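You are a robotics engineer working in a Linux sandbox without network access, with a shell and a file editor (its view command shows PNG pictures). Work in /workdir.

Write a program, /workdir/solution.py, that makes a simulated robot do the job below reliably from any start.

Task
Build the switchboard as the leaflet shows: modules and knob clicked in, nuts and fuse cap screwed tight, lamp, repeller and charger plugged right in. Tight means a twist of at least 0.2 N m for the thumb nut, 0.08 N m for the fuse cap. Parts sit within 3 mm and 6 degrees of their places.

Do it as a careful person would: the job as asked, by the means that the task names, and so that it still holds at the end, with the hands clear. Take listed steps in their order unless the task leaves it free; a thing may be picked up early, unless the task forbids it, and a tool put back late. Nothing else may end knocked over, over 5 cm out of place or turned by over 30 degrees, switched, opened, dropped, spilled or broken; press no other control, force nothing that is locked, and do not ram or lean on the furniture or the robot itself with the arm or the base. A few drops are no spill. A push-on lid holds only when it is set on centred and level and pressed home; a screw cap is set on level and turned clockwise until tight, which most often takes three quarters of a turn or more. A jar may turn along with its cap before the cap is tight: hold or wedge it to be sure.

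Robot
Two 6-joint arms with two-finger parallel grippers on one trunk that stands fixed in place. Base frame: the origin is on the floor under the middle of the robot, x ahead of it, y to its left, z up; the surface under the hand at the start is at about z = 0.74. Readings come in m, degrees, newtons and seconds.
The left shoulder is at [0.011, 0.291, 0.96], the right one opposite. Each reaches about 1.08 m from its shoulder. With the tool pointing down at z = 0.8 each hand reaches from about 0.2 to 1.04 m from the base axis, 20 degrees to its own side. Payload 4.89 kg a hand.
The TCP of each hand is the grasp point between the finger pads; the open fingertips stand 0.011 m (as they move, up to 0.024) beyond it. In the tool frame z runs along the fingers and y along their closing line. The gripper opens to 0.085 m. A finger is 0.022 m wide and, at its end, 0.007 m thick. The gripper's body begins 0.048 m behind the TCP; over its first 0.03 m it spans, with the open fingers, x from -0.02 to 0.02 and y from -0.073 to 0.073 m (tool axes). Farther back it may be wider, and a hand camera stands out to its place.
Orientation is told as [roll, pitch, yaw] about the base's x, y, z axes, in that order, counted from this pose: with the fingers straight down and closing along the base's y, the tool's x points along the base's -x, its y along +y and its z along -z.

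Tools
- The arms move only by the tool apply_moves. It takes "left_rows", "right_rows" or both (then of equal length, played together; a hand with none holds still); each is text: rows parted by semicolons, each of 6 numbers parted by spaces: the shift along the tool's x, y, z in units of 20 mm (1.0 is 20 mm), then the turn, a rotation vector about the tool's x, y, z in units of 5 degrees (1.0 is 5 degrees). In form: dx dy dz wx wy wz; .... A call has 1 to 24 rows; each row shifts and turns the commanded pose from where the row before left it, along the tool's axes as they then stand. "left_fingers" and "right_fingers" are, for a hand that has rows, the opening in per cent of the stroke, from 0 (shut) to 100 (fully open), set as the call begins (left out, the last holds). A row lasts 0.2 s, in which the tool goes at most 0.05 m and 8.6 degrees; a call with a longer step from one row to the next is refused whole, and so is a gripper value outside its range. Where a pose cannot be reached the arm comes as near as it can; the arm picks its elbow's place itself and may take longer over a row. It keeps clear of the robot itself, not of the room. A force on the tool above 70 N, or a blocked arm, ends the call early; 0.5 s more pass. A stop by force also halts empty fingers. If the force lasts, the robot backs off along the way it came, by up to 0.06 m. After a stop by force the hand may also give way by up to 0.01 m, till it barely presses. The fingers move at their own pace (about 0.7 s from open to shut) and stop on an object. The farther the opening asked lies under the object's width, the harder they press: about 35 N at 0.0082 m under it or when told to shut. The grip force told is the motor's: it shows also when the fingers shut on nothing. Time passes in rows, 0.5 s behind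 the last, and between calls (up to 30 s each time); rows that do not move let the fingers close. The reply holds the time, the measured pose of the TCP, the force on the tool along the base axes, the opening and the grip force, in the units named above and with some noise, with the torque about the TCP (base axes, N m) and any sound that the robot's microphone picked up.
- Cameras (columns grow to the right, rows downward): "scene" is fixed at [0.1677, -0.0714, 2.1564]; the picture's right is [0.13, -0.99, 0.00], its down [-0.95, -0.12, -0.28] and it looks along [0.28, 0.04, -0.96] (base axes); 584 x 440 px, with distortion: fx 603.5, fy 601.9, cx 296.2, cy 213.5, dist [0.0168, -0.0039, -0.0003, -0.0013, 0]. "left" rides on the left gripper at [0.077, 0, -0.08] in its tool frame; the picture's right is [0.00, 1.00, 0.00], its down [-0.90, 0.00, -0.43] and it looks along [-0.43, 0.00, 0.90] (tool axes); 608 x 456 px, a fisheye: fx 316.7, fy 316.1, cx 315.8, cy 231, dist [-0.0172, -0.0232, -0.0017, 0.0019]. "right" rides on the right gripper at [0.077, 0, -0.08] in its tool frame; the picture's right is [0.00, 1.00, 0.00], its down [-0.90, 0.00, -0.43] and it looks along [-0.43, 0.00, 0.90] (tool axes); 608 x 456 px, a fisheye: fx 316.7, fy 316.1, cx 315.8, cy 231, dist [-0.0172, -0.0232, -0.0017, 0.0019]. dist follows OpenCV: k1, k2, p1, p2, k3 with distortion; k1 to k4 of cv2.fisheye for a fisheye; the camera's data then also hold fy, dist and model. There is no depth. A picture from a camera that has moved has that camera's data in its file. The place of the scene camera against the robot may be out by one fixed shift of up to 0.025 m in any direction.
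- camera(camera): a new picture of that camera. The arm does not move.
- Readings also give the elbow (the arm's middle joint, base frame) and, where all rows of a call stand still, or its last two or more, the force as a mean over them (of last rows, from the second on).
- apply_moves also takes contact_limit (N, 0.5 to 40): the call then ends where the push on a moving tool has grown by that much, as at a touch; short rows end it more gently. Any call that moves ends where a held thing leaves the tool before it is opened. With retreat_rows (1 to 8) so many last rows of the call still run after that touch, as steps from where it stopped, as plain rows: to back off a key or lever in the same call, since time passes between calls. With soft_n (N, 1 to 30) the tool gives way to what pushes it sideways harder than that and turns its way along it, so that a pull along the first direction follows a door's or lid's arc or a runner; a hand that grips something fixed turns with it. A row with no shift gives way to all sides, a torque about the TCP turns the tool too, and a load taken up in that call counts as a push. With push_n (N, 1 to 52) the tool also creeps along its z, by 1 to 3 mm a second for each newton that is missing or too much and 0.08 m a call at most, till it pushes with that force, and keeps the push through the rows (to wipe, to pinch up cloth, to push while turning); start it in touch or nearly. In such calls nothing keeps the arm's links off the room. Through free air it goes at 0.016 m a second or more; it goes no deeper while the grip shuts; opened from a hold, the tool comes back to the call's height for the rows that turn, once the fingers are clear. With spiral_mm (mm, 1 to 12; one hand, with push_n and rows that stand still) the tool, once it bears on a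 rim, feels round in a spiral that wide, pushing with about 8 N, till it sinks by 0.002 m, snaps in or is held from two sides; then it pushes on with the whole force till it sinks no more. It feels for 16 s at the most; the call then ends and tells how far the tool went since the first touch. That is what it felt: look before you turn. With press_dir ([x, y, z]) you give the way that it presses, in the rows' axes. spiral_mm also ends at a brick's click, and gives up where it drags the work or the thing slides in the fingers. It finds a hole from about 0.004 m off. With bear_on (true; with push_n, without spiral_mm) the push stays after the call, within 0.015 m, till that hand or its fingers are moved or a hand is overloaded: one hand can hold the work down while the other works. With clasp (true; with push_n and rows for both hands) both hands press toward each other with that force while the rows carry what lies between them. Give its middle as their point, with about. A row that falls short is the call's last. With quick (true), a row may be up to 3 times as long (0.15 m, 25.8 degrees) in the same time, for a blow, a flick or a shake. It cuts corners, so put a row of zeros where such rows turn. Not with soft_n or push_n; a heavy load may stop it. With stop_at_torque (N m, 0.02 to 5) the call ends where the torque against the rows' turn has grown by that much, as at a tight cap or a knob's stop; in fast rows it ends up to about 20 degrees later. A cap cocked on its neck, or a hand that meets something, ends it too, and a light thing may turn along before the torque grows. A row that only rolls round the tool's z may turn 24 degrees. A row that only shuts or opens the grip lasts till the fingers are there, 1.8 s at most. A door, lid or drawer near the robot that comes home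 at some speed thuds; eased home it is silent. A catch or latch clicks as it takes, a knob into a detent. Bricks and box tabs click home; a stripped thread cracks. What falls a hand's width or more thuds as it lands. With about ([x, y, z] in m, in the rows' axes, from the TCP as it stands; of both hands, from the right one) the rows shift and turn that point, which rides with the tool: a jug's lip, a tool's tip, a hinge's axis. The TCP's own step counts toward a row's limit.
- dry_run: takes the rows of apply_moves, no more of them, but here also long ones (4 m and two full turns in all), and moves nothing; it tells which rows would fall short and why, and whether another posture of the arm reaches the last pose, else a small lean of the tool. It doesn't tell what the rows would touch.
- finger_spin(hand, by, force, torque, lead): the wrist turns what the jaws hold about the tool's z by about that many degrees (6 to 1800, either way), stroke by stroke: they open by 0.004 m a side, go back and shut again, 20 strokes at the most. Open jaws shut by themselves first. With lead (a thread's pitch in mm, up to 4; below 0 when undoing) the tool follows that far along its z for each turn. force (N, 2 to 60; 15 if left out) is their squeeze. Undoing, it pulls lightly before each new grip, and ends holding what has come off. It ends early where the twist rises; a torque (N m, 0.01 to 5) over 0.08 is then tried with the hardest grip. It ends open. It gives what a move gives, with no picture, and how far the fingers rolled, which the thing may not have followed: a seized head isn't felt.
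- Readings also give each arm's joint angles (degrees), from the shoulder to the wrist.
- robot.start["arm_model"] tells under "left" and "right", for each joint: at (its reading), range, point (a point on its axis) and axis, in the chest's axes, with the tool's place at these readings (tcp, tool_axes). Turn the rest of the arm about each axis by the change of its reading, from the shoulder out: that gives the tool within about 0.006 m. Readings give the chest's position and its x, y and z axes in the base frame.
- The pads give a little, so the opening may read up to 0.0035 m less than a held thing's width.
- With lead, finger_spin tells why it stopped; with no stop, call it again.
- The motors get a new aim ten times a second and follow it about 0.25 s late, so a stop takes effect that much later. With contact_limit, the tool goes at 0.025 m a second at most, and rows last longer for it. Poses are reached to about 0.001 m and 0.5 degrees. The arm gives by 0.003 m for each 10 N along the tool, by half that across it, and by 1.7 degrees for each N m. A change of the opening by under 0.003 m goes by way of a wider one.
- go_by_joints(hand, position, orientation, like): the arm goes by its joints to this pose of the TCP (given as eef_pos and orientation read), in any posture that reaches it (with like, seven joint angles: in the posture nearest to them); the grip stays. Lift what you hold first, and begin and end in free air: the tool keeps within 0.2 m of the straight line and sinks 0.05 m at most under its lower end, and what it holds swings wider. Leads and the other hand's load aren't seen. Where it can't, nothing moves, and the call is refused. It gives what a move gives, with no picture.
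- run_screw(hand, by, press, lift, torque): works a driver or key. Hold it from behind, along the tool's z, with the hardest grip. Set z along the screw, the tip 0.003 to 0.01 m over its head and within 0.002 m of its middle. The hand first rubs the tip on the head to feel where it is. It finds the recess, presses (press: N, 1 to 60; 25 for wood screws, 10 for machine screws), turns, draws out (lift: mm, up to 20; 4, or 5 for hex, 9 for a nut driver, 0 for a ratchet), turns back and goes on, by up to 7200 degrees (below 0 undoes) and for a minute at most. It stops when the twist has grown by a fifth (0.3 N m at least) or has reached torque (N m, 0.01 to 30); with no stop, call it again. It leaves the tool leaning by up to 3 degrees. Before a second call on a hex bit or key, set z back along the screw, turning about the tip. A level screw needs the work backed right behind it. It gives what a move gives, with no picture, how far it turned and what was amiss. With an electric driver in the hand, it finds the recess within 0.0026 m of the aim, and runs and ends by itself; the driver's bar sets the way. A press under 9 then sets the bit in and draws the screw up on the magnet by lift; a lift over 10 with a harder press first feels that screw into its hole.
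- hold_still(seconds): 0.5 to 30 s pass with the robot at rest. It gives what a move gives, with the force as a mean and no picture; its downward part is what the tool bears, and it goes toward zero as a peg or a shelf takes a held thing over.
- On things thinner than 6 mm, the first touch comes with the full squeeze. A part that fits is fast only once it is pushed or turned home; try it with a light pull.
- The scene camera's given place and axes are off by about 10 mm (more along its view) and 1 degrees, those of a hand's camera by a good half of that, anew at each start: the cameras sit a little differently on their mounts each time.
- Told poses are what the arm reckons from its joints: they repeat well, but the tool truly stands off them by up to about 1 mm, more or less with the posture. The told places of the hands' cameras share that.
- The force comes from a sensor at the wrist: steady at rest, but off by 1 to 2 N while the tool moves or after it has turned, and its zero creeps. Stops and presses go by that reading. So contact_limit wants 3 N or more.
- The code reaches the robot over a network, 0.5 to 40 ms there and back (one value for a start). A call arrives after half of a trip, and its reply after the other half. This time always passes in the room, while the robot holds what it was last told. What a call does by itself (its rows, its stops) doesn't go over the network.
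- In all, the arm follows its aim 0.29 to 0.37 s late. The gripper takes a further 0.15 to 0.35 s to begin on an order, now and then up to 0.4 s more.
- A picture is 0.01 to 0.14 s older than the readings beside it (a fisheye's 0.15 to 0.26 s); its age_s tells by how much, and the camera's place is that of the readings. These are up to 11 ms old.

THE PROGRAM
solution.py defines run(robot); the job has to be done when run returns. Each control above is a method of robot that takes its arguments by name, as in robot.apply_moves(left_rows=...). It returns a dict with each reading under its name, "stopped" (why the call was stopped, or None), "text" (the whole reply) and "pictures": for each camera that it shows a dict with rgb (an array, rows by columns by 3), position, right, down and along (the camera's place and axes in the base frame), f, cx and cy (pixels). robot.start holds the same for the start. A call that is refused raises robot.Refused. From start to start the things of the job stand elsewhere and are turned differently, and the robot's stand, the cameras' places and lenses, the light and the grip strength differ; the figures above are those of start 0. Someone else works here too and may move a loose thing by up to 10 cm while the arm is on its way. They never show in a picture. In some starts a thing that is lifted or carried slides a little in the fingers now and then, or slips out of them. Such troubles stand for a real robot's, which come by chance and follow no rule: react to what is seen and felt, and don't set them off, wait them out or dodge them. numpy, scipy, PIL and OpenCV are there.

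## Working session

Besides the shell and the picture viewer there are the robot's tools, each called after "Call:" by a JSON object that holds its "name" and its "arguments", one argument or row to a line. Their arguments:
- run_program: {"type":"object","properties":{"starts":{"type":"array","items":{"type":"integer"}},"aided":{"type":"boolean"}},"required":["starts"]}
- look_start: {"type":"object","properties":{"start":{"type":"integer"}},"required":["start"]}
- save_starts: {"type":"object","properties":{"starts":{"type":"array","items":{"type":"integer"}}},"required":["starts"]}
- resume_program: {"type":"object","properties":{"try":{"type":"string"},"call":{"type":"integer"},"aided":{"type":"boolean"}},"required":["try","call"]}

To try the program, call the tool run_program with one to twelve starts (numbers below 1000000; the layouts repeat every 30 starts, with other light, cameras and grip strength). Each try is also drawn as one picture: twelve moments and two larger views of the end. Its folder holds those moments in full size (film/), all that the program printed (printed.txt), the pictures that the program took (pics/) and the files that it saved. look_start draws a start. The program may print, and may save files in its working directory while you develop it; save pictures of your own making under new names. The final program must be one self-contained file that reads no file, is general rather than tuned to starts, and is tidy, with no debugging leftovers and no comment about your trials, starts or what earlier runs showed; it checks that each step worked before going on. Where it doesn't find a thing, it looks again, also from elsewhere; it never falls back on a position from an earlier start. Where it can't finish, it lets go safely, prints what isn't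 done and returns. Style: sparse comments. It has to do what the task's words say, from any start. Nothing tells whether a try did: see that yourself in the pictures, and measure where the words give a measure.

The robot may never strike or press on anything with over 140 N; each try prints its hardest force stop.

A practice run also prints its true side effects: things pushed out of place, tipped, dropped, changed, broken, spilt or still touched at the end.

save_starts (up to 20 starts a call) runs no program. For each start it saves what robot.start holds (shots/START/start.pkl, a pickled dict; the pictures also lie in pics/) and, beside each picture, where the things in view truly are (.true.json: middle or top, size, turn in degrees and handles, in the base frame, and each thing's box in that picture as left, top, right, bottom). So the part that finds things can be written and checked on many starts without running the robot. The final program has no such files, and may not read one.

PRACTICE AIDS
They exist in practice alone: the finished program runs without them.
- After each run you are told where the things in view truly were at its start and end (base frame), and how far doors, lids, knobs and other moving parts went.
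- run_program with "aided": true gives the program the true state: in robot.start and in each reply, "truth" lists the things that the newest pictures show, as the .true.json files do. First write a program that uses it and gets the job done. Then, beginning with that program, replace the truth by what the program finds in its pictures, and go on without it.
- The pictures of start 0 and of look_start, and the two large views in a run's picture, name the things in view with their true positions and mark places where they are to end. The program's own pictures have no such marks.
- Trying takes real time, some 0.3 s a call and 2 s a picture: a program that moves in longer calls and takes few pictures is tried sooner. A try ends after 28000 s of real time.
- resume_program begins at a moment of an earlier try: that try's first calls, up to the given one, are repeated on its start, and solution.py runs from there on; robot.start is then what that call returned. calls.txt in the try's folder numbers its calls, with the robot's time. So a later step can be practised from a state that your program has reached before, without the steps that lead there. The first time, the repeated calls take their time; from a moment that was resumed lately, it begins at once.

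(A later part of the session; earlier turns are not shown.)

```bash
cd /workdir && cat src/g_job.py
```

```text
# ---------------------------------------------------------------- the job

# The squeeze (N), the twist to ask for and the least that will do (N m).
TIGHTEN = {NUT: (40, 0.32, 0.23), CAP: (22, 0.16, 0.11)}
TOUCH, FEEL, HOME = 4, 8, 24  # N


def begun(thing, place):
    """Whether a thing already stands in its seat, however deep."""
    turned = gap(thing.pose, place)[1] if thing.kind.period else thing.tilt
    return norm((thing.pose - place)[:2, 3]) < 2.5 * MM and turned < 8


class Job(Lookout):
    def __init__(self, robot):
        super().__init__(robot)
        self.done = {}

    def grip(self, arm, thing, plan, views):
        grasp, before = plan.grasp, thing.pose
        thing.tried.append(grasp)
        self.go(arm, up(before @ grasp.pose, 35), grasp.width + 2 * plan.slack)
        view, others = arm.look(), self.bench.but(thing)
        last = refine(copy.copy(thing), [view], others, (8, 5, 3), (3, 3, 0.5, 1, 1, 5))
        if last.support + max(last.likeness, 0) / 3 < 0.33 or norm(last.centre - thing.centre) > 4 * MM:
            raise Trouble(f'the {thing.kind.name} has moved')
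        refine(thing, views + [view] * 2, others, (5, 3))
        thing.square_up()
        if gap(before, thing.pose)[1] > 8 or not arm.posture(thing.pose @ grasp.pose):
            thing.pose = shift(*thing.centre - apply(before, thing.shape.centre)) @ before
        T = thing.pose @ grasp.pose
        arm.settle(up(T, 28))
        arm.move(T, contact_limit=6)
        if gap(arm.tool, T)[0] > 3 * MM:
            raise Trouble('something is in the way of the fingers')
        arm.fingers(0)
        if abs(arm.width - grasp.width) > 4:
            raise Trouble(f'the fingers missed the {thing.kind.name}')
        off = inverse(arm.tool) @ T
        arm.held, arm.hold = thing, pose(rotation(rotvec(off) * EY), off[:3, 3] * (1, 0, 1)) @ inverse(grasp.pose)
        arm.taken_from = thing.pose

    def let_go(self, arm, slack):
        arm.held = None
        arm.fingers(arm.width + 2 * slack)
        arm.rest()
        arm.lift(55)

    def set_down(self, arm, place, slack):
        thing = arm.held
        arm.lift(30)
        self.go(arm, up(place, 15) @ inverse(arm.hold))
        arm.move(up(arm.aim, -22), 0.003, contact_limit=3.5)
        thing.pose = arm.tool @ arm.hold
        self.let_go(arm, slack)

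    def check_hold(self, arm, view):
        """Measures how the part lies in the fingers: as it was taken, sunk a little, or slid any way."""
        thing, start = arm.held, arm.tool @ arm.hold
        firm = fit(thing.shape, start, [view], (0.4, 0.3, 0.1, 0.05, 0.1, 0.1), (8, 5, 3), axes=arm.tool)
        sunk = fit(thing.shape, start, [view], (0.1, 0.1, 5, 0.1, 0.1, 0.1), (14, 8, 5, 3))
        slid = fit(thing.shape, start, [view], (5, 0.3, 5, 0.05, 8, 0.1), (24, 14, 8, 5, 3), axes=arm.tool)
        (thing.pose, support), _ = max((firm, 0), (sunk, 0.025), (slid, 0.1), key=lambda f: f[0][1] - f[1])
        arm.hold = inverse(arm.tool) @ thing.pose
        if support < 0.3 and thing.kind is not FUSE:
            raise Trouble(f'the {thing.kind.name} lies askew in the fingers')

    def take_aim(self, arm, step, seat):
        """Holds the part over its seat and looks at both. Gives the pose where it belongs."""
        bench, host = self.bench, self.bench.the(step.host)
        arm.lift(30)
        self.go(arm, up(bench.the(BOX).pose @ seat, step.entry + 12) @ inverse(arm.hold))
        view = arm.look()
        self.check_hold(arm, view)
        self.sight_box([view], arm.held)
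        local = inverse(host.seat) @ seat
        mouth = host.shape.near(up(local, step.entry)[:3, 3], step.kind.shape.radius + 0.02)
        seen, _ = fit(mouth, host.pose, [view], (0.5, 0.5, 0.05, 0.01, 0.01, 0.1), (4, 3), bench.but(host))
        play = ((seen - host.pose) @ local)[:2, 3].clip(-0.7 * MM, 0.7 * MM)
        return shift(*play) @ host.pose @ local

    def insert(self, arm, step, place):
        """Lowers the part and feels it into its seat. Tells whether it has entered."""
        def height():
            return 0 if arm.clicked else (arm.tool @ arm.hold - place)[2, 3] / MM

        arm.settle(up(place, step.entry + 5) @ inverse(arm.hold))
        arm.move(up(arm.aim, -step.entry - 9), 0.003, contact_limit=TOUCH)
        if height() > min(step.entry / 2, 6):
            arm.press(FEEL, spiral_mm=4)
        return height() < (4 if step.kind.large else step.entry - 2)

    def bring_in(self, arm, step, seat):
        thing = arm.held
        for _ in range(3):
            place = self.take_aim(arm, step, seat)
            if not self.bench.ways(arm, up(place, 2) @ inverse(arm.hold), round(arm.width), [1], self.bench.but(thing), -MM):
                raise Trouble(f'the {thing.kind.name} has slid too far in the fingers')
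            if self.insert(arm, step, place):
                return
        raise Trouble(f'the {thing.kind.name} does not go in')

    def tighten(self, arm, kind, place):
        """Runs a part down its thread and tightens it. Tells whether it took the twist."""
        def spin(by, force, torque):
            stopped = arm.read(self.robot.finger_spin(hand=arm.name, by=by, force=force, torque=torque, lead=1))['stopped']
            arm.aim = arm.tool.copy()
            arm.move(tool_at((*arm.tool[:2, 3], level), split_lean(arm.tool)[1]))
            slipped = re.search(r'about ([\d.]+) N m', stopped or '')
            return float(slipped[1]) if slipped else torque * ('torque asked' in (stopped or ''))

        arm.held = None
        squeeze, ample, least = TIGHTEN[kind]
        level = up(place @ grasps(kind, True)[0].pose, 2)[2, 3]
        for _ in range(5):
            if spin(800, 15, 0.08) and any(spin(45, squeeze, torque) >= least for torque in (ample, least)):
                return True
        return False

    def make_fast(self, arm, kind, place):
        """Pushes or screws home a part that has entered its seat. Tells whether that felt right."""
        if kind in TIGHTEN:
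            return self.tighten(arm, kind, place)
        if kind is FUSE:
            return True
        arm.press(FEEL if kind.large else HOME)
        if not (kind.large or arm.clicked):
            arm.press(HOME + 8)
        return kind.large or arm.clicked

    def sits(self, thing, seat, views):
        """Whether the views show a thing right down in its seat."""
        self.sight_box(views, thing)
        thing.pose, others = self.bench.the(BOX).pose @ seat, self.bench.but(thing)
        seen = refine(copy.copy(thing), views, others, (12, 8, 5, 3), (0.05, 0.05, 1, 1, 1, 1))
        if thing.kind is GRID:
            tell_from_twin(seen, views, others)
        off = (seen.centre - thing.centre) / MM
        return seen.support > 0.3 and off[2] < 2.2 and norm(off) < 4 and gap(seen.pose, thing.pose)[1] < 5

    def fit_in(self, arm, step, plan):
        thing, case = arm.held, self.bench.the(BOX)
        seat = min(step.kind.alike(seat_of(step)), key=lambda T: gap(case.pose @ T, plan.place)[1])
        retaken = begun(thing, case.pose @ seat)
        if not retaken:
            arm.clicked = False
            self.bring_in(arm, step, seat)
            if step.kind in TIGHTEN:
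                arm.press(FEEL)
                arm.press(5, turn_by=min(120, 165 - arm.roll))
                arm.rest()
        fast = self.make_fast(arm, step.kind, case.pose @ seat)
        thing.pose = case.pose @ seat
        self.let_go(arm, plan.leaving_slack if arm.held else 0)
        if not (self.sits(thing, seat, [arm.look()]) or self.sits(thing, seat, self.look_at(arm, thing.centre, 0.22))):
            raise Trouble(f'the {thing.kind.name} is not down in its seat')
        if not fast and (step.kind in TIGHTEN or not retaken):
            raise Trouble(f'the {thing.kind.name} is not fast')
        if not fast:
            print(f'The {thing.kind.name} is pressed home, but was not heard to click.')
        thing.seat, self.done[step] = seat, thing

    def attempt(self, arm, step):
        bench = self.bench
        if self.box_in_doubt:
            self.find_box(arm)
        thing, views = self.locate(arm, step.kind)
        places = step.kind.alike(bench.the(BOX).pose @ seat_of(step))
        in_seat = any(begun(thing, place) for place in places)
        if plan := bench.plan(arm, thing, [thing.pose] if in_seat else places, True):
            self.grip(arm, thing, plan, views)
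            self.fit_in(arm, step, plan)
        elif plan := not (in_seat or step.kind.large) and bench.detour(arm, thing, places):
            self.grip(arm, thing, plan, views)
            self.set_down(arm, plan.place, plan.leaving_slack)
        else:
            bench.things.append(bench.things.pop(bench.things.index(thing)))
            self.make_room(arm, thing)

    def make_room(self, arm, thing):
        """Sets aside the nearest loose neighbour of a thing."""
        bench = self.bench
        for other in sorted(bench.loose(), key=lambda t: norm(t.centre - thing.centre))[1:]:
            if norm(other.centre - thing.centre) < 0.1 and not other.kind.large and (views := self.study(arm, other)):
                if plan := bench.aside(arm, other):
                    self.grip(arm, other, plan, views)
                    return self.set_down(arm, plan.place, plan.leaving_slack)
        raise Trouble(f'the {thing.kind.name} cannot be taken')

    def recover(self, arm):
        """Gets the hand clear, and sets down what it still holds."""
        with contextlib.suppress(Trouble):
            if arm.held:
                self.set_down(arm, *self.bench.refuge(arm))
                return
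        if arm.held:
            with contextlib.suppress(Trouble):
                arm.move(up(arm.tool, -150), 0.004, contact_limit=TOUCH)
                arm.held.pose = arm.tool @ arm.hold
        if arm.lost:
            self.bench.things.remove(arm.lost)
            self.doubts += [arm.tool[:3, 3], arm.taken_from[:3, 3]]
            arm.lost = None
        self.let_go(arm, 3)

    def carry_out(self, arm, step):
        trouble, arm.clicked = f'the {step.kind.name} cannot be brought upright', False
        for _ in range(8):
            try:
                self.attempt(arm, step)
            except (Trouble, self.robot.Refused) as error:
                trouble = error
                self.recover(arm)
            if step in self.done:
                return
        raise Trouble(trouble)

    def inspect(self):
        """Looks the board over, and counts as not done what has come out of its seat."""
        views = self.look_at(self.right, self.bench.the(COVER).centre, 0.25)
        for step, thing in list(self.done.items()):
            if step.kind in (NUT, KNOB, CAP, *PLUGS) and not self.sits(thing, thing.seat, views):
                self.done.pop(step).seat = None

    def work(self):
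        to_do = [step for step in STEPS if step not in self.done]
        for arm, steps in itertools.groupby(to_do, lambda s: self.left if s.kind.large else self.right):
            for step in steps:
                self.carry_out(arm, step)
            if len(self.done) == len(STEPS):
                self.inspect()
            self.park(arm)

    def build(self):
        self.survey()
        for _ in range(2):
            self.work()


def run(robot):
    job = Job(robot)
    try:
        job.build()
    except (Trouble, robot.Refused) as trouble:
        print(f'Stopped: {trouble}')
        for arm in (job.left, job.right):
            with contextlib.suppress(Trouble, robot.Refused):
                job.park(arm)
    left_over = [step.kind.name for step in STEPS if step not in job.done]
    print('Not fitted: ' + ', '.join(left_over) if left_over else 'The switchboard is built.')
```

```bash
cd /workdir && cat src/a_geom.py src/b_things.py
```

```text
"""Builds the switchboard of the leaflet with two arms and their hand cameras."""
import collections
import contextlib
import copy
import functools
import itertools
import re

import cv2
import numpy as np
from scipy import ndimage
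from scipy.spatial import ConvexHull
from scipy.spatial.transform import Rotation

MM = 1e-3
EX, EY, EZ = np.eye(3)


class Trouble(Exception):
    """A step did not work out."""


# ---------------------------------------------------------------- poses

def pose(R=None, p=(0, 0, 0)):
    T = np.eye(4)
    if R is not None:
        T[:3, :3] = R
    T[:3, 3] = p
    return T


def shift(x=0.0, y=0.0, z=0.0):
    return pose(p=(x, y, z))


def up(T, mm):
    return shift(z=mm * MM) @ T


def rotation(vector):
    return cv2.Rodrigues(np.asarray(vector, float))[0]


def turn(axis, degrees):
    return pose(rotation(np.radians(degrees) * np.asarray(axis, float)))


def rotvec(R):
    return Rotation.from_matrix(R[:3, :3]).as_rotvec()


def inverse(T):
    return pose(T[:3, :3].T, -T[:3, :3].T @ T[:3, 3])


def apply(T, points):
    return np.asarray(points) @ T[:3, :3].T + T[:3, 3]


def norm(v):
    return np.linalg.norm(v, axis=-1)


def unit(v):
    return v / (norm(v)[..., None] + 1e-12)


def wrap(degrees, period=360):
    return (degrees + period / 2) % period - period / 2


def heading(v):
    return np.degrees(np.arctan2(v[1], v[0]))


def angle(a, b):
    return np.degrees(np.arccos(np.clip(unit(a) @ unit(b), -1, 1)))


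def gap(A, B):
    """Distance (m) and angle (degrees) between two poses."""
    return norm(A[:3, 3] - B[:3, 3]), np.degrees(norm(rotvec(inverse(A) @ B)))


def about(point, T):
    return shift(*point) @ T @ shift(*-np.asarray(point))


def blend(A, B, share):
    R = A[:3, :3] @ rotation(share * rotvec(inverse(A) @ B))
    return pose(R, A[:3, 3] + share * (B[:3, 3] - A[:3, 3]))


# ---------------------------------------------------------------- shapes

COLOURS = ('bench', 'wood', 'white', 'cream', 'dark', 'grey', 'red', 'green', 'blue', 'sky',
           'yellow', 'brass', 'orange', 'any')
BENCH, WOOD, WHITE, CREAM, DARK, GREY, RED, GREEN, BLUE, SKY, YELLOW, BRASS, ORANGE, ANY = range(len(COLOURS))
NOTHING = -1


class Solid:
    """A convex piece of one colour, given by its corners in mm. A faint one has no edges to go by."""

    def __init__(self, corners, colour, crease=40, pitch=1.5, faint=False):
        self.colour, self.faint = colour, faint
        hull = ConvexHull(np.asarray(corners, float) * MM)
        self.corners = hull.points[hull.vertices]
        self.planes = np.unique(hull.equations.round(7) + 0.0, axis=0)
        self.low, self.high = self.corners.min(0), self.corners.max(0)
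        self.centre = (self.low + self.high) / 2
        self.radius = norm(self.corners - self.centre).max()
        self.triangles = hull.points[hull.simplices]
        self.normals = hull.equations[:, :3]
        rows = []
        for i, (simplex, neighbours) in enumerate(zip(hull.simplices, hull.neighbors)):
            for k, j in enumerate(neighbours):
                bend = self.normals[i] @ self.normals[j]
                if j < i or bend > 0.99999:
                    continue
                a, b = hull.points[np.delete(simplex, k)]
                length = norm(b - a)
                count = max(1, round(length / (pitch * MM)))
                rest = [*(b - a) / length, *self.normals[i], *self.normals[j],
                        bend < np.cos(np.radians(crease)), length / count]
                rows += [[*a + (b - a) * (n + 0.5) / count, *rest] for n in range(count)]
        self.edges = np.array(rows)

    def cast(self, origin, rays):
        """Where rays from one origin enter the solid, and through which face."""
        height = self.planes[:, :3] @ origin + self.planes[:, 3]
        rate = rays @ self.planes[:, :3].T + 1e-15
        t = -height / rate
        entering = np.where(rate < 0, t, -np.inf)
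        face = entering.argmax(1)
        near = entering.max(1)
        far = np.where(rate > 0, t, np.inf).min(1)
        return np.where((near < far) & (near > 0), near, np.inf), self.planes[face, :3]

    def distance(self, points):
        return (points @ self.planes[:, :3].T + self.planes[:, 3]).max(-1)


def box(size_x, size_y, z0, z1, colour, x=0.0, y=0.0, **style):
    return Solid(list(itertools.product((x - size_x / 2, x + size_x / 2),
                                        (y - size_y / 2, y + size_y / 2), (z0, z1))), colour, **style)


def lathe(profile, colour, x=0.0, y=0.0, sides=24, **style):
    a = np.arange(sides) * 2 * np.pi / sides
    return Solid([(x + r * c, y + r * s, z) for r, z in profile
                  for c, s in zip(np.cos(a), np.sin(a))], colour, **style)


def rod(diameter, z0, z1, colour, x=0.0, y=0.0):
    return lathe([(diameter / 2, z0), (diameter / 2, z1)], colour, x, y, 32 if diameter > 12 else 16)


def soft_box(size_x, size_y, z0, z1, radius, colour, **style):
    ball = unit(np.array([v for v in itertools.product((0, 1), repeat=3) if any(v)], float)) * radius
    inner = np.array([size_x, size_y, z1 - z0]) / 2 - radius
    return Solid([(inner + v) * signs + (0, 0, (z0 + z1) / 2) for v in ball
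                  for signs in itertools.product((-1, 1), repeat=3)], colour, crease=90, **style)


class Shape:
    """A rigid thing made of solids."""

    def __init__(self, solids):
        self.solids = solids
        self.colours = np.array([s.colour for s in solids] + [NOTHING])
        self.edges = np.concatenate([s.edges for s in solids if not s.faint])
        self.owner = np.concatenate([np.full(len(s.edges), i) for i, s in enumerate(solids) if not s.faint])
        self.corners = np.concatenate([s.corners for s in solids])
        self.centre = (self.corners.min(0) + self.corners.max(0)) / 2
        self.radius = norm(self.corners - self.centre).max()

    def near(self, point, radius):
        """The same shape with only the edges that lie round a point."""
        part = copy.copy(self)
        keep = norm(self.edges[:, :3] - point) < radius
        part.edges, part.owner = self.edges[keep], self.owner[keep]
        return part

    def cast(self, origin, rays):
        """The depth, the solid's index (-1 for none) and the face normal that each ray meets first."""
        depth = np.full(len(rays), np.inf)
        which = np.full(len(rays), -1)
        normal = np.zeros((len(rays), 3))
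        for i, solid in enumerate(self.solids):
            to = solid.centre - origin
            near = np.flatnonzero(to @ to - (rays @ to) ** 2 < solid.radius ** 2)
            if len(near):
                t, n = solid.cast(origin, rays[near])
                first = t < depth[near]
                hit = near[first]
                depth[hit], which[hit], normal[hit] = t[first], i, n[first]
        return depth, which, normal

    def outline(self, eye, spread=0.003):
        """The edge samples seen from eye: their indices, the way across them and the colours beside them."""
        e = self.edges
        sight = eye - e[:, :3]
        front_a = np.einsum('ij,ij->i', sight, e[:, 6:9]) > 0
        front_b = np.einsum('ij,ij->i', sight, e[:, 9:12]) > 0
        index = np.flatnonzero((front_a != front_b) | (front_a & (e[:, 12] > 0)))
        reach = norm(sight[index])
        rays = -sight[index] / reach[:, None]
        across = np.cross(rays, e[index, 3:6])
        oblique = norm(across) > 0.3
        across = unit(across)
        fan = rays + np.array([0, -spread, spread])[:, None, None] * across
        depth, which, normal = (h.reshape(3, len(index), *h.shape[1:]) for h in self.cast(eye, fan.reshape(-1, 3)))
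        depth, colour = np.minimum(depth, 9), self.colours[which]
        spots = eye + depth[..., None] * fan
        step = np.abs(np.einsum('ij,ij->i', spots[1] - spots[2], normal[1])) > 0.6 * MM
        differs = (colour[1] != colour[2]) | (np.einsum('ij,ij->i', normal[1], normal[2]) < 0.7) | step
        clear = (which == self.owner[index]) | (depth > reach - np.array([[0.3], [5], [5]]) * MM)
        keep = oblique & differs & clear.all(0)
        return index[keep], across[keep], colour[1:, keep].T

    def skin(self, pitch):
        """Points all over the surface, and their colours."""
        points, colours = [], []
        for solid in self.solids:
            counts = np.ceil((solid.high - solid.low) / pitch).astype(int) + 1
            grid = np.stack(np.meshgrid(*map(np.linspace, solid.low, solid.high, counts)), -1).reshape(-1, 3)
            depth = solid.distance(grid)
            points.append(grid[(depth < 1e-6) & (depth > -0.9 * pitch)])
            colours.append(np.full(len(points[-1]), solid.colour))
        return np.concatenate(points), np.concatenate(colours)

    def distance(self, points):
        return np.min([s.distance(points) for s in self.solids], 0)


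# ---------------------------------------------------------------- the things of the job (mm)

BENCH_Z = 0.74
STUD_X, STUD_TOP, RIM = 90, 74, 54
GRID_THICK, COVER_THICK, TRAY_THICK = 5, 6, 8
NECK, FACE = 22, 32.5
PIN_X, PIN_LENGTH = 9.5, 17
SIDES = (-1, 1)


def finger_tip(opening):
    """How far the fingertips stand beyond the TCP."""
    return np.sqrt(57.5 ** 2 - (opening / 2 - 5.7) ** 2) - 33.1


@functools.cache
def gripper(opening):
    g, tip = opening / 2, finger_tip(opening)

    def link(side, *joints):
        return Solid([(sx * half, side * (y + r * np.cos(a)), z + r * np.sin(a)) for half, y, z, r in joints
                      for sx in SIDES for a in np.arange(8) * np.pi / 4], DARK, pitch=8)

    solids = [Solid([(sx * x, s * (g + y), tip - z) for sx in SIDES for y in (0, 7)
                     for x, z in ((8, 0), (10.1, 0.9), (11, 3), (11, 37.5))], DARK, crease=80) for s in SIDES]
    for s in SIDES:
        solids += [box(15, 6.5, tip - 40, tip - 7, DARK, y=s * (g + 10.25)),
                   link(s, (14, g + 7.5, tip - 44.5, 6.5), (17, 0.75 * g + 9, 0.75 * tip - 53, 6), (20, 13, -77, 6)),
                   link(s, (8, g + 7.5, tip - 44.5, 6), (8, g + 25.5, tip - 51, 5)),
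                   link(s, (14, g + 25.5, tip - 51, 5.5), (15, 57 + 0.15 * g, -62 - 0.62 * g, 6))]
    solids += [link(1, (16, -18, -54, 6), (16, 18, -54, 6), (20, -37, -85, 6), (20, 37, -85, 6), (20, 0, -100, 6)),
               lathe([(38, -205), (38, -100)], DARK, sides=12, pitch=20),
               box(27, 36, -120, -83, DARK, x=-43.5, pitch=10),
               Solid([(x, s * 15, z) for x, z in ((62, -95), (88, -82), (100, -104), (37, -126), (37, -115))
                      for s in SIDES], DARK, pitch=10)]
    return Shape(solids)


def surface_box():
    solids = [soft_box(244, 176, 0, 18, 4, WOOD, pitch=4), box(208, 130, 18, 21, CREAM, pitch=4),
              box(90, 14, 18, 18.5, CREAM, y=-76, pitch=4), box(13, 15, 27, 40, DARK, x=-60, y=72.5, pitch=8)]
    for s in SIDES:
        solids += [box(208, 4, 21, RIM, CREAM, y=s * 63, pitch=4), box(4, 122, 21, RIM, CREAM, x=s * 102, pitch=4),
                   rod(18, 21, RIM, CREAM, x=s * STUD_X), rod(5.6, RIM, STUD_TOP, BRASS, x=s * STUD_X)]
        solids += [box(148, 4, 21, 30, ORANGE, y=s * y, pitch=6) for y in (24, 42)]
    return solids


def frame(z0, z1, inner, outer, length, colour, **style):
    solids = [box(2 * length, 2 * inner, z0, z1, colour, pitch=3, **style)]
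    for s in SIDES:
        solids += [box(2 * length, 65 - outer, z0, z1, colour, y=s * (65 + outer) / 2, pitch=3, **style),
                   box(104 - length, 130, z0, z1, colour, x=s * (104 + length) / 2, pitch=3, **style)]
    return solids


def stud_holes(z):
    return [rod(6.7, z, z + 0.05, ANY, x=s * STUD_X) for s in SIDES]


def module_grid():
    walls = [(x, s * 33) for x in (-24, 0, 24) for s in SIDES] + [(-48, -33)]
    solids = stud_holes(GRID_THICK)
    for z0, z1, colour in ((GRID_THICK - 0.1, GRID_THICK, GREY), (0, GRID_THICK - 0.1, ANY)):
        solids += frame(z0, z1, 13.45, 52.6, 71.1, colour, faint=colour == ANY)
        solids += [box(2, 39.2, z0, z1, colour, x, y, pitch=3, faint=colour == ANY) for x, y in walls]
    return solids


def cover_plate():
    return [*frame(0, COVER_THICK, 8.7, 57, 72.4, CREAM), *stud_holes(COVER_THICK),
            box(79, 7.6, COVER_THICK, 21.3, CREAM)]


def module(width, colour, *rest):
    return [box(width - 2, 38, 0, NECK, DARK), box(width, 46, NECK, FACE, colour), *rest]


def socket(colour):
    return module(47, colour, *(rod(9, FACE, FACE + 0.2, ANY, x=s * PIN_X) for s in SIDES))


def rocker():
    return [Solid([(sx * 8.75, s * y, z) for sx in SIDES for y, z in ((0, FACE), (0, 35.2), (17.9, 36.7), (17.9, FACE))],
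                  WHITE) for s in SIDES]


def plug(*body):
    return [*body, *(lathe([(1.8, 0), (1.8, 1.5 - PIN_LENGTH), (1, -PIN_LENGTH)], ANY, s * PIN_X, sides=12, crease=80)
                     for s in SIDES)]


def bulb():
    return lathe([(16.1 * np.cos(a), 32 + 23.5 * np.sin(a)) for a in np.radians(np.arange(-31, 90, 14.5))],
                 YELLOW, crease=90)


class Kind:
    """A sort of thing.

    period is the turn about its z after which it is the same (0 if round), and twin a turn after which it
    only looks much the same. block is where the fingers take it: its size in x and y, its foot and its top,
    and the height for the fingertips when it is fitted.
    """

    def __init__(self, name, colour, solids, period=180, block=None, twin=None, leans=(90,)):
        self.name, self.colour, self.shape = name, colour, Shape(solids)
        self.period, self.block, self.twin = period, block, twin
        self.large = self.shape.radius > 0.1
        self.cell = np.clip(self.shape.radius / 14, 1.5 * MM, 9 * MM)
        self.skin, self.skin_colours = self.shape.skin(0.65 * self.cell)
        rests = [(np.eye(4), period)]
        if not self.large:
            rests += [(turn(EX, lean), 360) for lean in leans] + [(turn(EX, 180), period)]
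            rests += [(turn(EY, 90), 360)] * bool(period)
        self.rests = [np.array([turn(EZ, yaw) @ T @ shift(*-self.shape.centre)
                                for yaw in range(0, max(turns, 1), 5 if self.large else 15)]) for T, turns in rests]

    def alike(self, T):
        return [T @ turn(EZ, yaw) for yaw in range(0, 360, self.period or 30)]


class Thing:
    """seat is its pose on the box once it is fitted, and tried lists the grasps that it was taken with."""

    def __init__(self, kind, T):
        self.kind, self.shape, self.pose = kind, kind.shape, T
        self.seat = np.eye(4) if kind is BOX else None
        self.tried = []

    @property
    def centre(self):
        return apply(self.pose, self.shape.centre)

    @property
    def foot(self):
        return apply(self.pose, self.shape.corners)[:, 2].min()

    @property
    def tilt(self):
        return angle(self.pose[:3, 2], EZ)

    def square_up(self):
        """Takes out a slight tilt, and the turn of a round thing about its axis."""
        R = self.pose[:3, :3]
        if self.kind is FUSE and R[2, 2] < -0.3:
            R = R * (-1, 1, -1)
        plumb = max(np.r_[R.T, -R.T], key=lambda axis: axis[2])
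        if angle(plumb, EZ) < (0.7 if self.kind.large else 5):
            R = rotation(np.cross(plumb, EZ)) @ R
        if not self.kind.period:
            y = unit(np.cross(R[:, 2], EX if abs(R[2, 2]) > 0.999 else EZ))
            R = np.array([np.cross(y, R[:, 2]), y, R[:, 2]]).T
        self.pose = pose(R, self.centre) @ shift(*-self.shape.centre)


def overturned(z):
    return about(z * MM * EZ, turn(EY, 180))


WIDE, NARROW = (47, 46, NECK, FACE, NECK + 2), (23, 46, NECK, FACE, NECK + 2)
BOX = Kind('box', CREAM, surface_box(), 360, twin=turn(EZ, 180))
GRID = Kind('grid', GREY, module_grid(), 360, twin=turn(EZ, 180))
COVER = Kind('cover', CREAM, cover_plate())
WHITE_SOCKET = Kind('white socket', WHITE, socket(WHITE), 180, WIDE)
RED_SOCKET = Kind('red socket', RED, socket(RED), 180, WIDE)
BLACK_SOCKET = Kind('black socket', DARK, socket(DARK), 180, WIDE)
SWITCH = Kind('switch', WHITE, module(23, WHITE, *rocker()), 180, NARROW)
FUSE_MODULE = Kind('fuse module', WHITE, module(23, WHITE, rod(15.8, FACE, 44, DARK), rod(7.4, 44, 44.05, ANY)),
                   180, NARROW)
PILOT = Kind('pilot light', WHITE, module(23, WHITE, box(14, 26, FACE, 33.6, ORANGE)), 180, NARROW)
DIMMER = Kind('dimmer', WHITE, module(23, WHITE, rod(19.5, FACE, 33.7, BLUE), rod(5.8, 33.7, 46, ANY)), 180, NARROW)
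NUT = Kind('thumb nut', BRASS, [rod(24.8, 4.5, 13.7, BRASS), rod(14, 0, 4.5, BRASS), rod(5.5, 13.7, 13.75, ANY),
                                rod(5.5, -0.05, 0, ANY)], 0, (25, 25, 4.5, 13.7, 7), overturned(9.1), (48, 90))
FUSE = Kind('fuse', ANY, [rod(6.3, 0, 25, ANY)], 0, (6.3, 6.3, 0, 25, 16))
KNOB = Kind('knob', BLUE, [rod(20.5, 0, 15.5, BLUE), rod(7, -0.05, 0, ANY)], 0, (20.5, 20.5, 0, 15.5, 4),
            overturned(7.75))
CAP = Kind('fuse cap', DARK, [lathe([(11.2, 0), (11.2, 23.7), (9.9, 25)], DARK, sides=32), rod(17, -0.05, 0, ANY)],
           0, (22.5, 22.5, 0, 24, 12), overturned(12.5))
LAMP = Kind('lamp', YELLOW, plug(soft_box(40, 34, 0, 20, 4, WHITE), bulb()), 180, (40, 34, 0, 20, 4))
REPELLER = Kind('repeller', GREEN, plug(soft_box(42, 40, 0, 30, 6.5, GREEN), box(32, 20, 29, 31.6, SKY)),
                180, (42, 40, 0, 30, 6))
CHARGER = Kind('charger', DARK, plug(soft_box(38, 25, 0, 44, 4.5, DARK)), 180, (38, 25, 0, 44, 15))
TRAY = Kind('parts tray', WOOD, [
    box(320, 270, 0, 8, WOOD, pitch=5), box(16, 16, 8, 17, WOOD, -120, -115), box(8, 8, 17, 17.1, ANY, -120, -115),
    *(box(14, 33, 8, 24.5, WOOD, 123, y) for y in (-85, 0, 85)),
    *(box(6, 25, 24.5, 24.6, ANY, 123, y) for y in (-85, 0, 85))], 360)
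LEAFLET = Kind('leaflet', WHITE, [Solid([(x, s * 210, z) for x, z in ((-75, 0), (-75, 6), (74, 264), (90, 0))
                                         for s in SIDES], WHITE, pitch=6)], 360)
PLUGS = CHARGER, REPELLER, LAMP

# The leaflet's steps: the part, its seat on the box, how far above that it first touches, and what it sits on.
Step = collections.namedtuple('Step', 'kind x y z entry host')
MODULE_Z = RIM + GRID_THICK - NECK
STEPS = [
    Step(GRID, 0, 0, RIM, STUD_TOP - RIM, BOX),
    *(Step(kind, x, y, MODULE_Z, NECK, GRID) for kind, x, y in (
        (WHITE_SOCKET, -48, 33), (RED_SOCKET, 48, 33), (BLACK_SOCKET, 48, -33),
        (SWITCH, -12, 33), (SWITCH, 12, 33), (SWITCH, 12, -33),
        (FUSE_MODULE, -60, -33), (PILOT, -36, -33), (DIMMER, -12, -33))),
    Step(COVER, 0, 0, RIM + GRID_THICK, STUD_TOP - RIM - GRID_THICK, BOX),
    *(Step(NUT, s * STUD_X, 0, RIM + GRID_THICK + COVER_THICK, 9, BOX) for s in SIDES),
    Step(FUSE, -60, -33, MODULE_Z + 33, 11, FUSE_MODULE),
    Step(KNOB, -12, -33, MODULE_Z + 34, 12, DIMMER),
    Step(CAP, -60, -33, MODULE_Z + 37.5, 20, FUSE_MODULE),
    *(Step(kind, x, y, MODULE_Z + FACE, PIN_LENGTH, host) for kind, x, y, host in (
        (CHARGER, 48, -33, BLACK_SOCKET), (REPELLER, 48, 33, RED_SOCKET), (LAMP, -48, 33, WHITE_SOCKET))),
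]


def seat_of(step):
    return shift(step.x * MM, step.y * MM, step.z * MM)


def on_bench(T):
    return shift(*T[:2, 3], BENCH_Z) @ turn(EZ, heading(T[:3, 0]))
```

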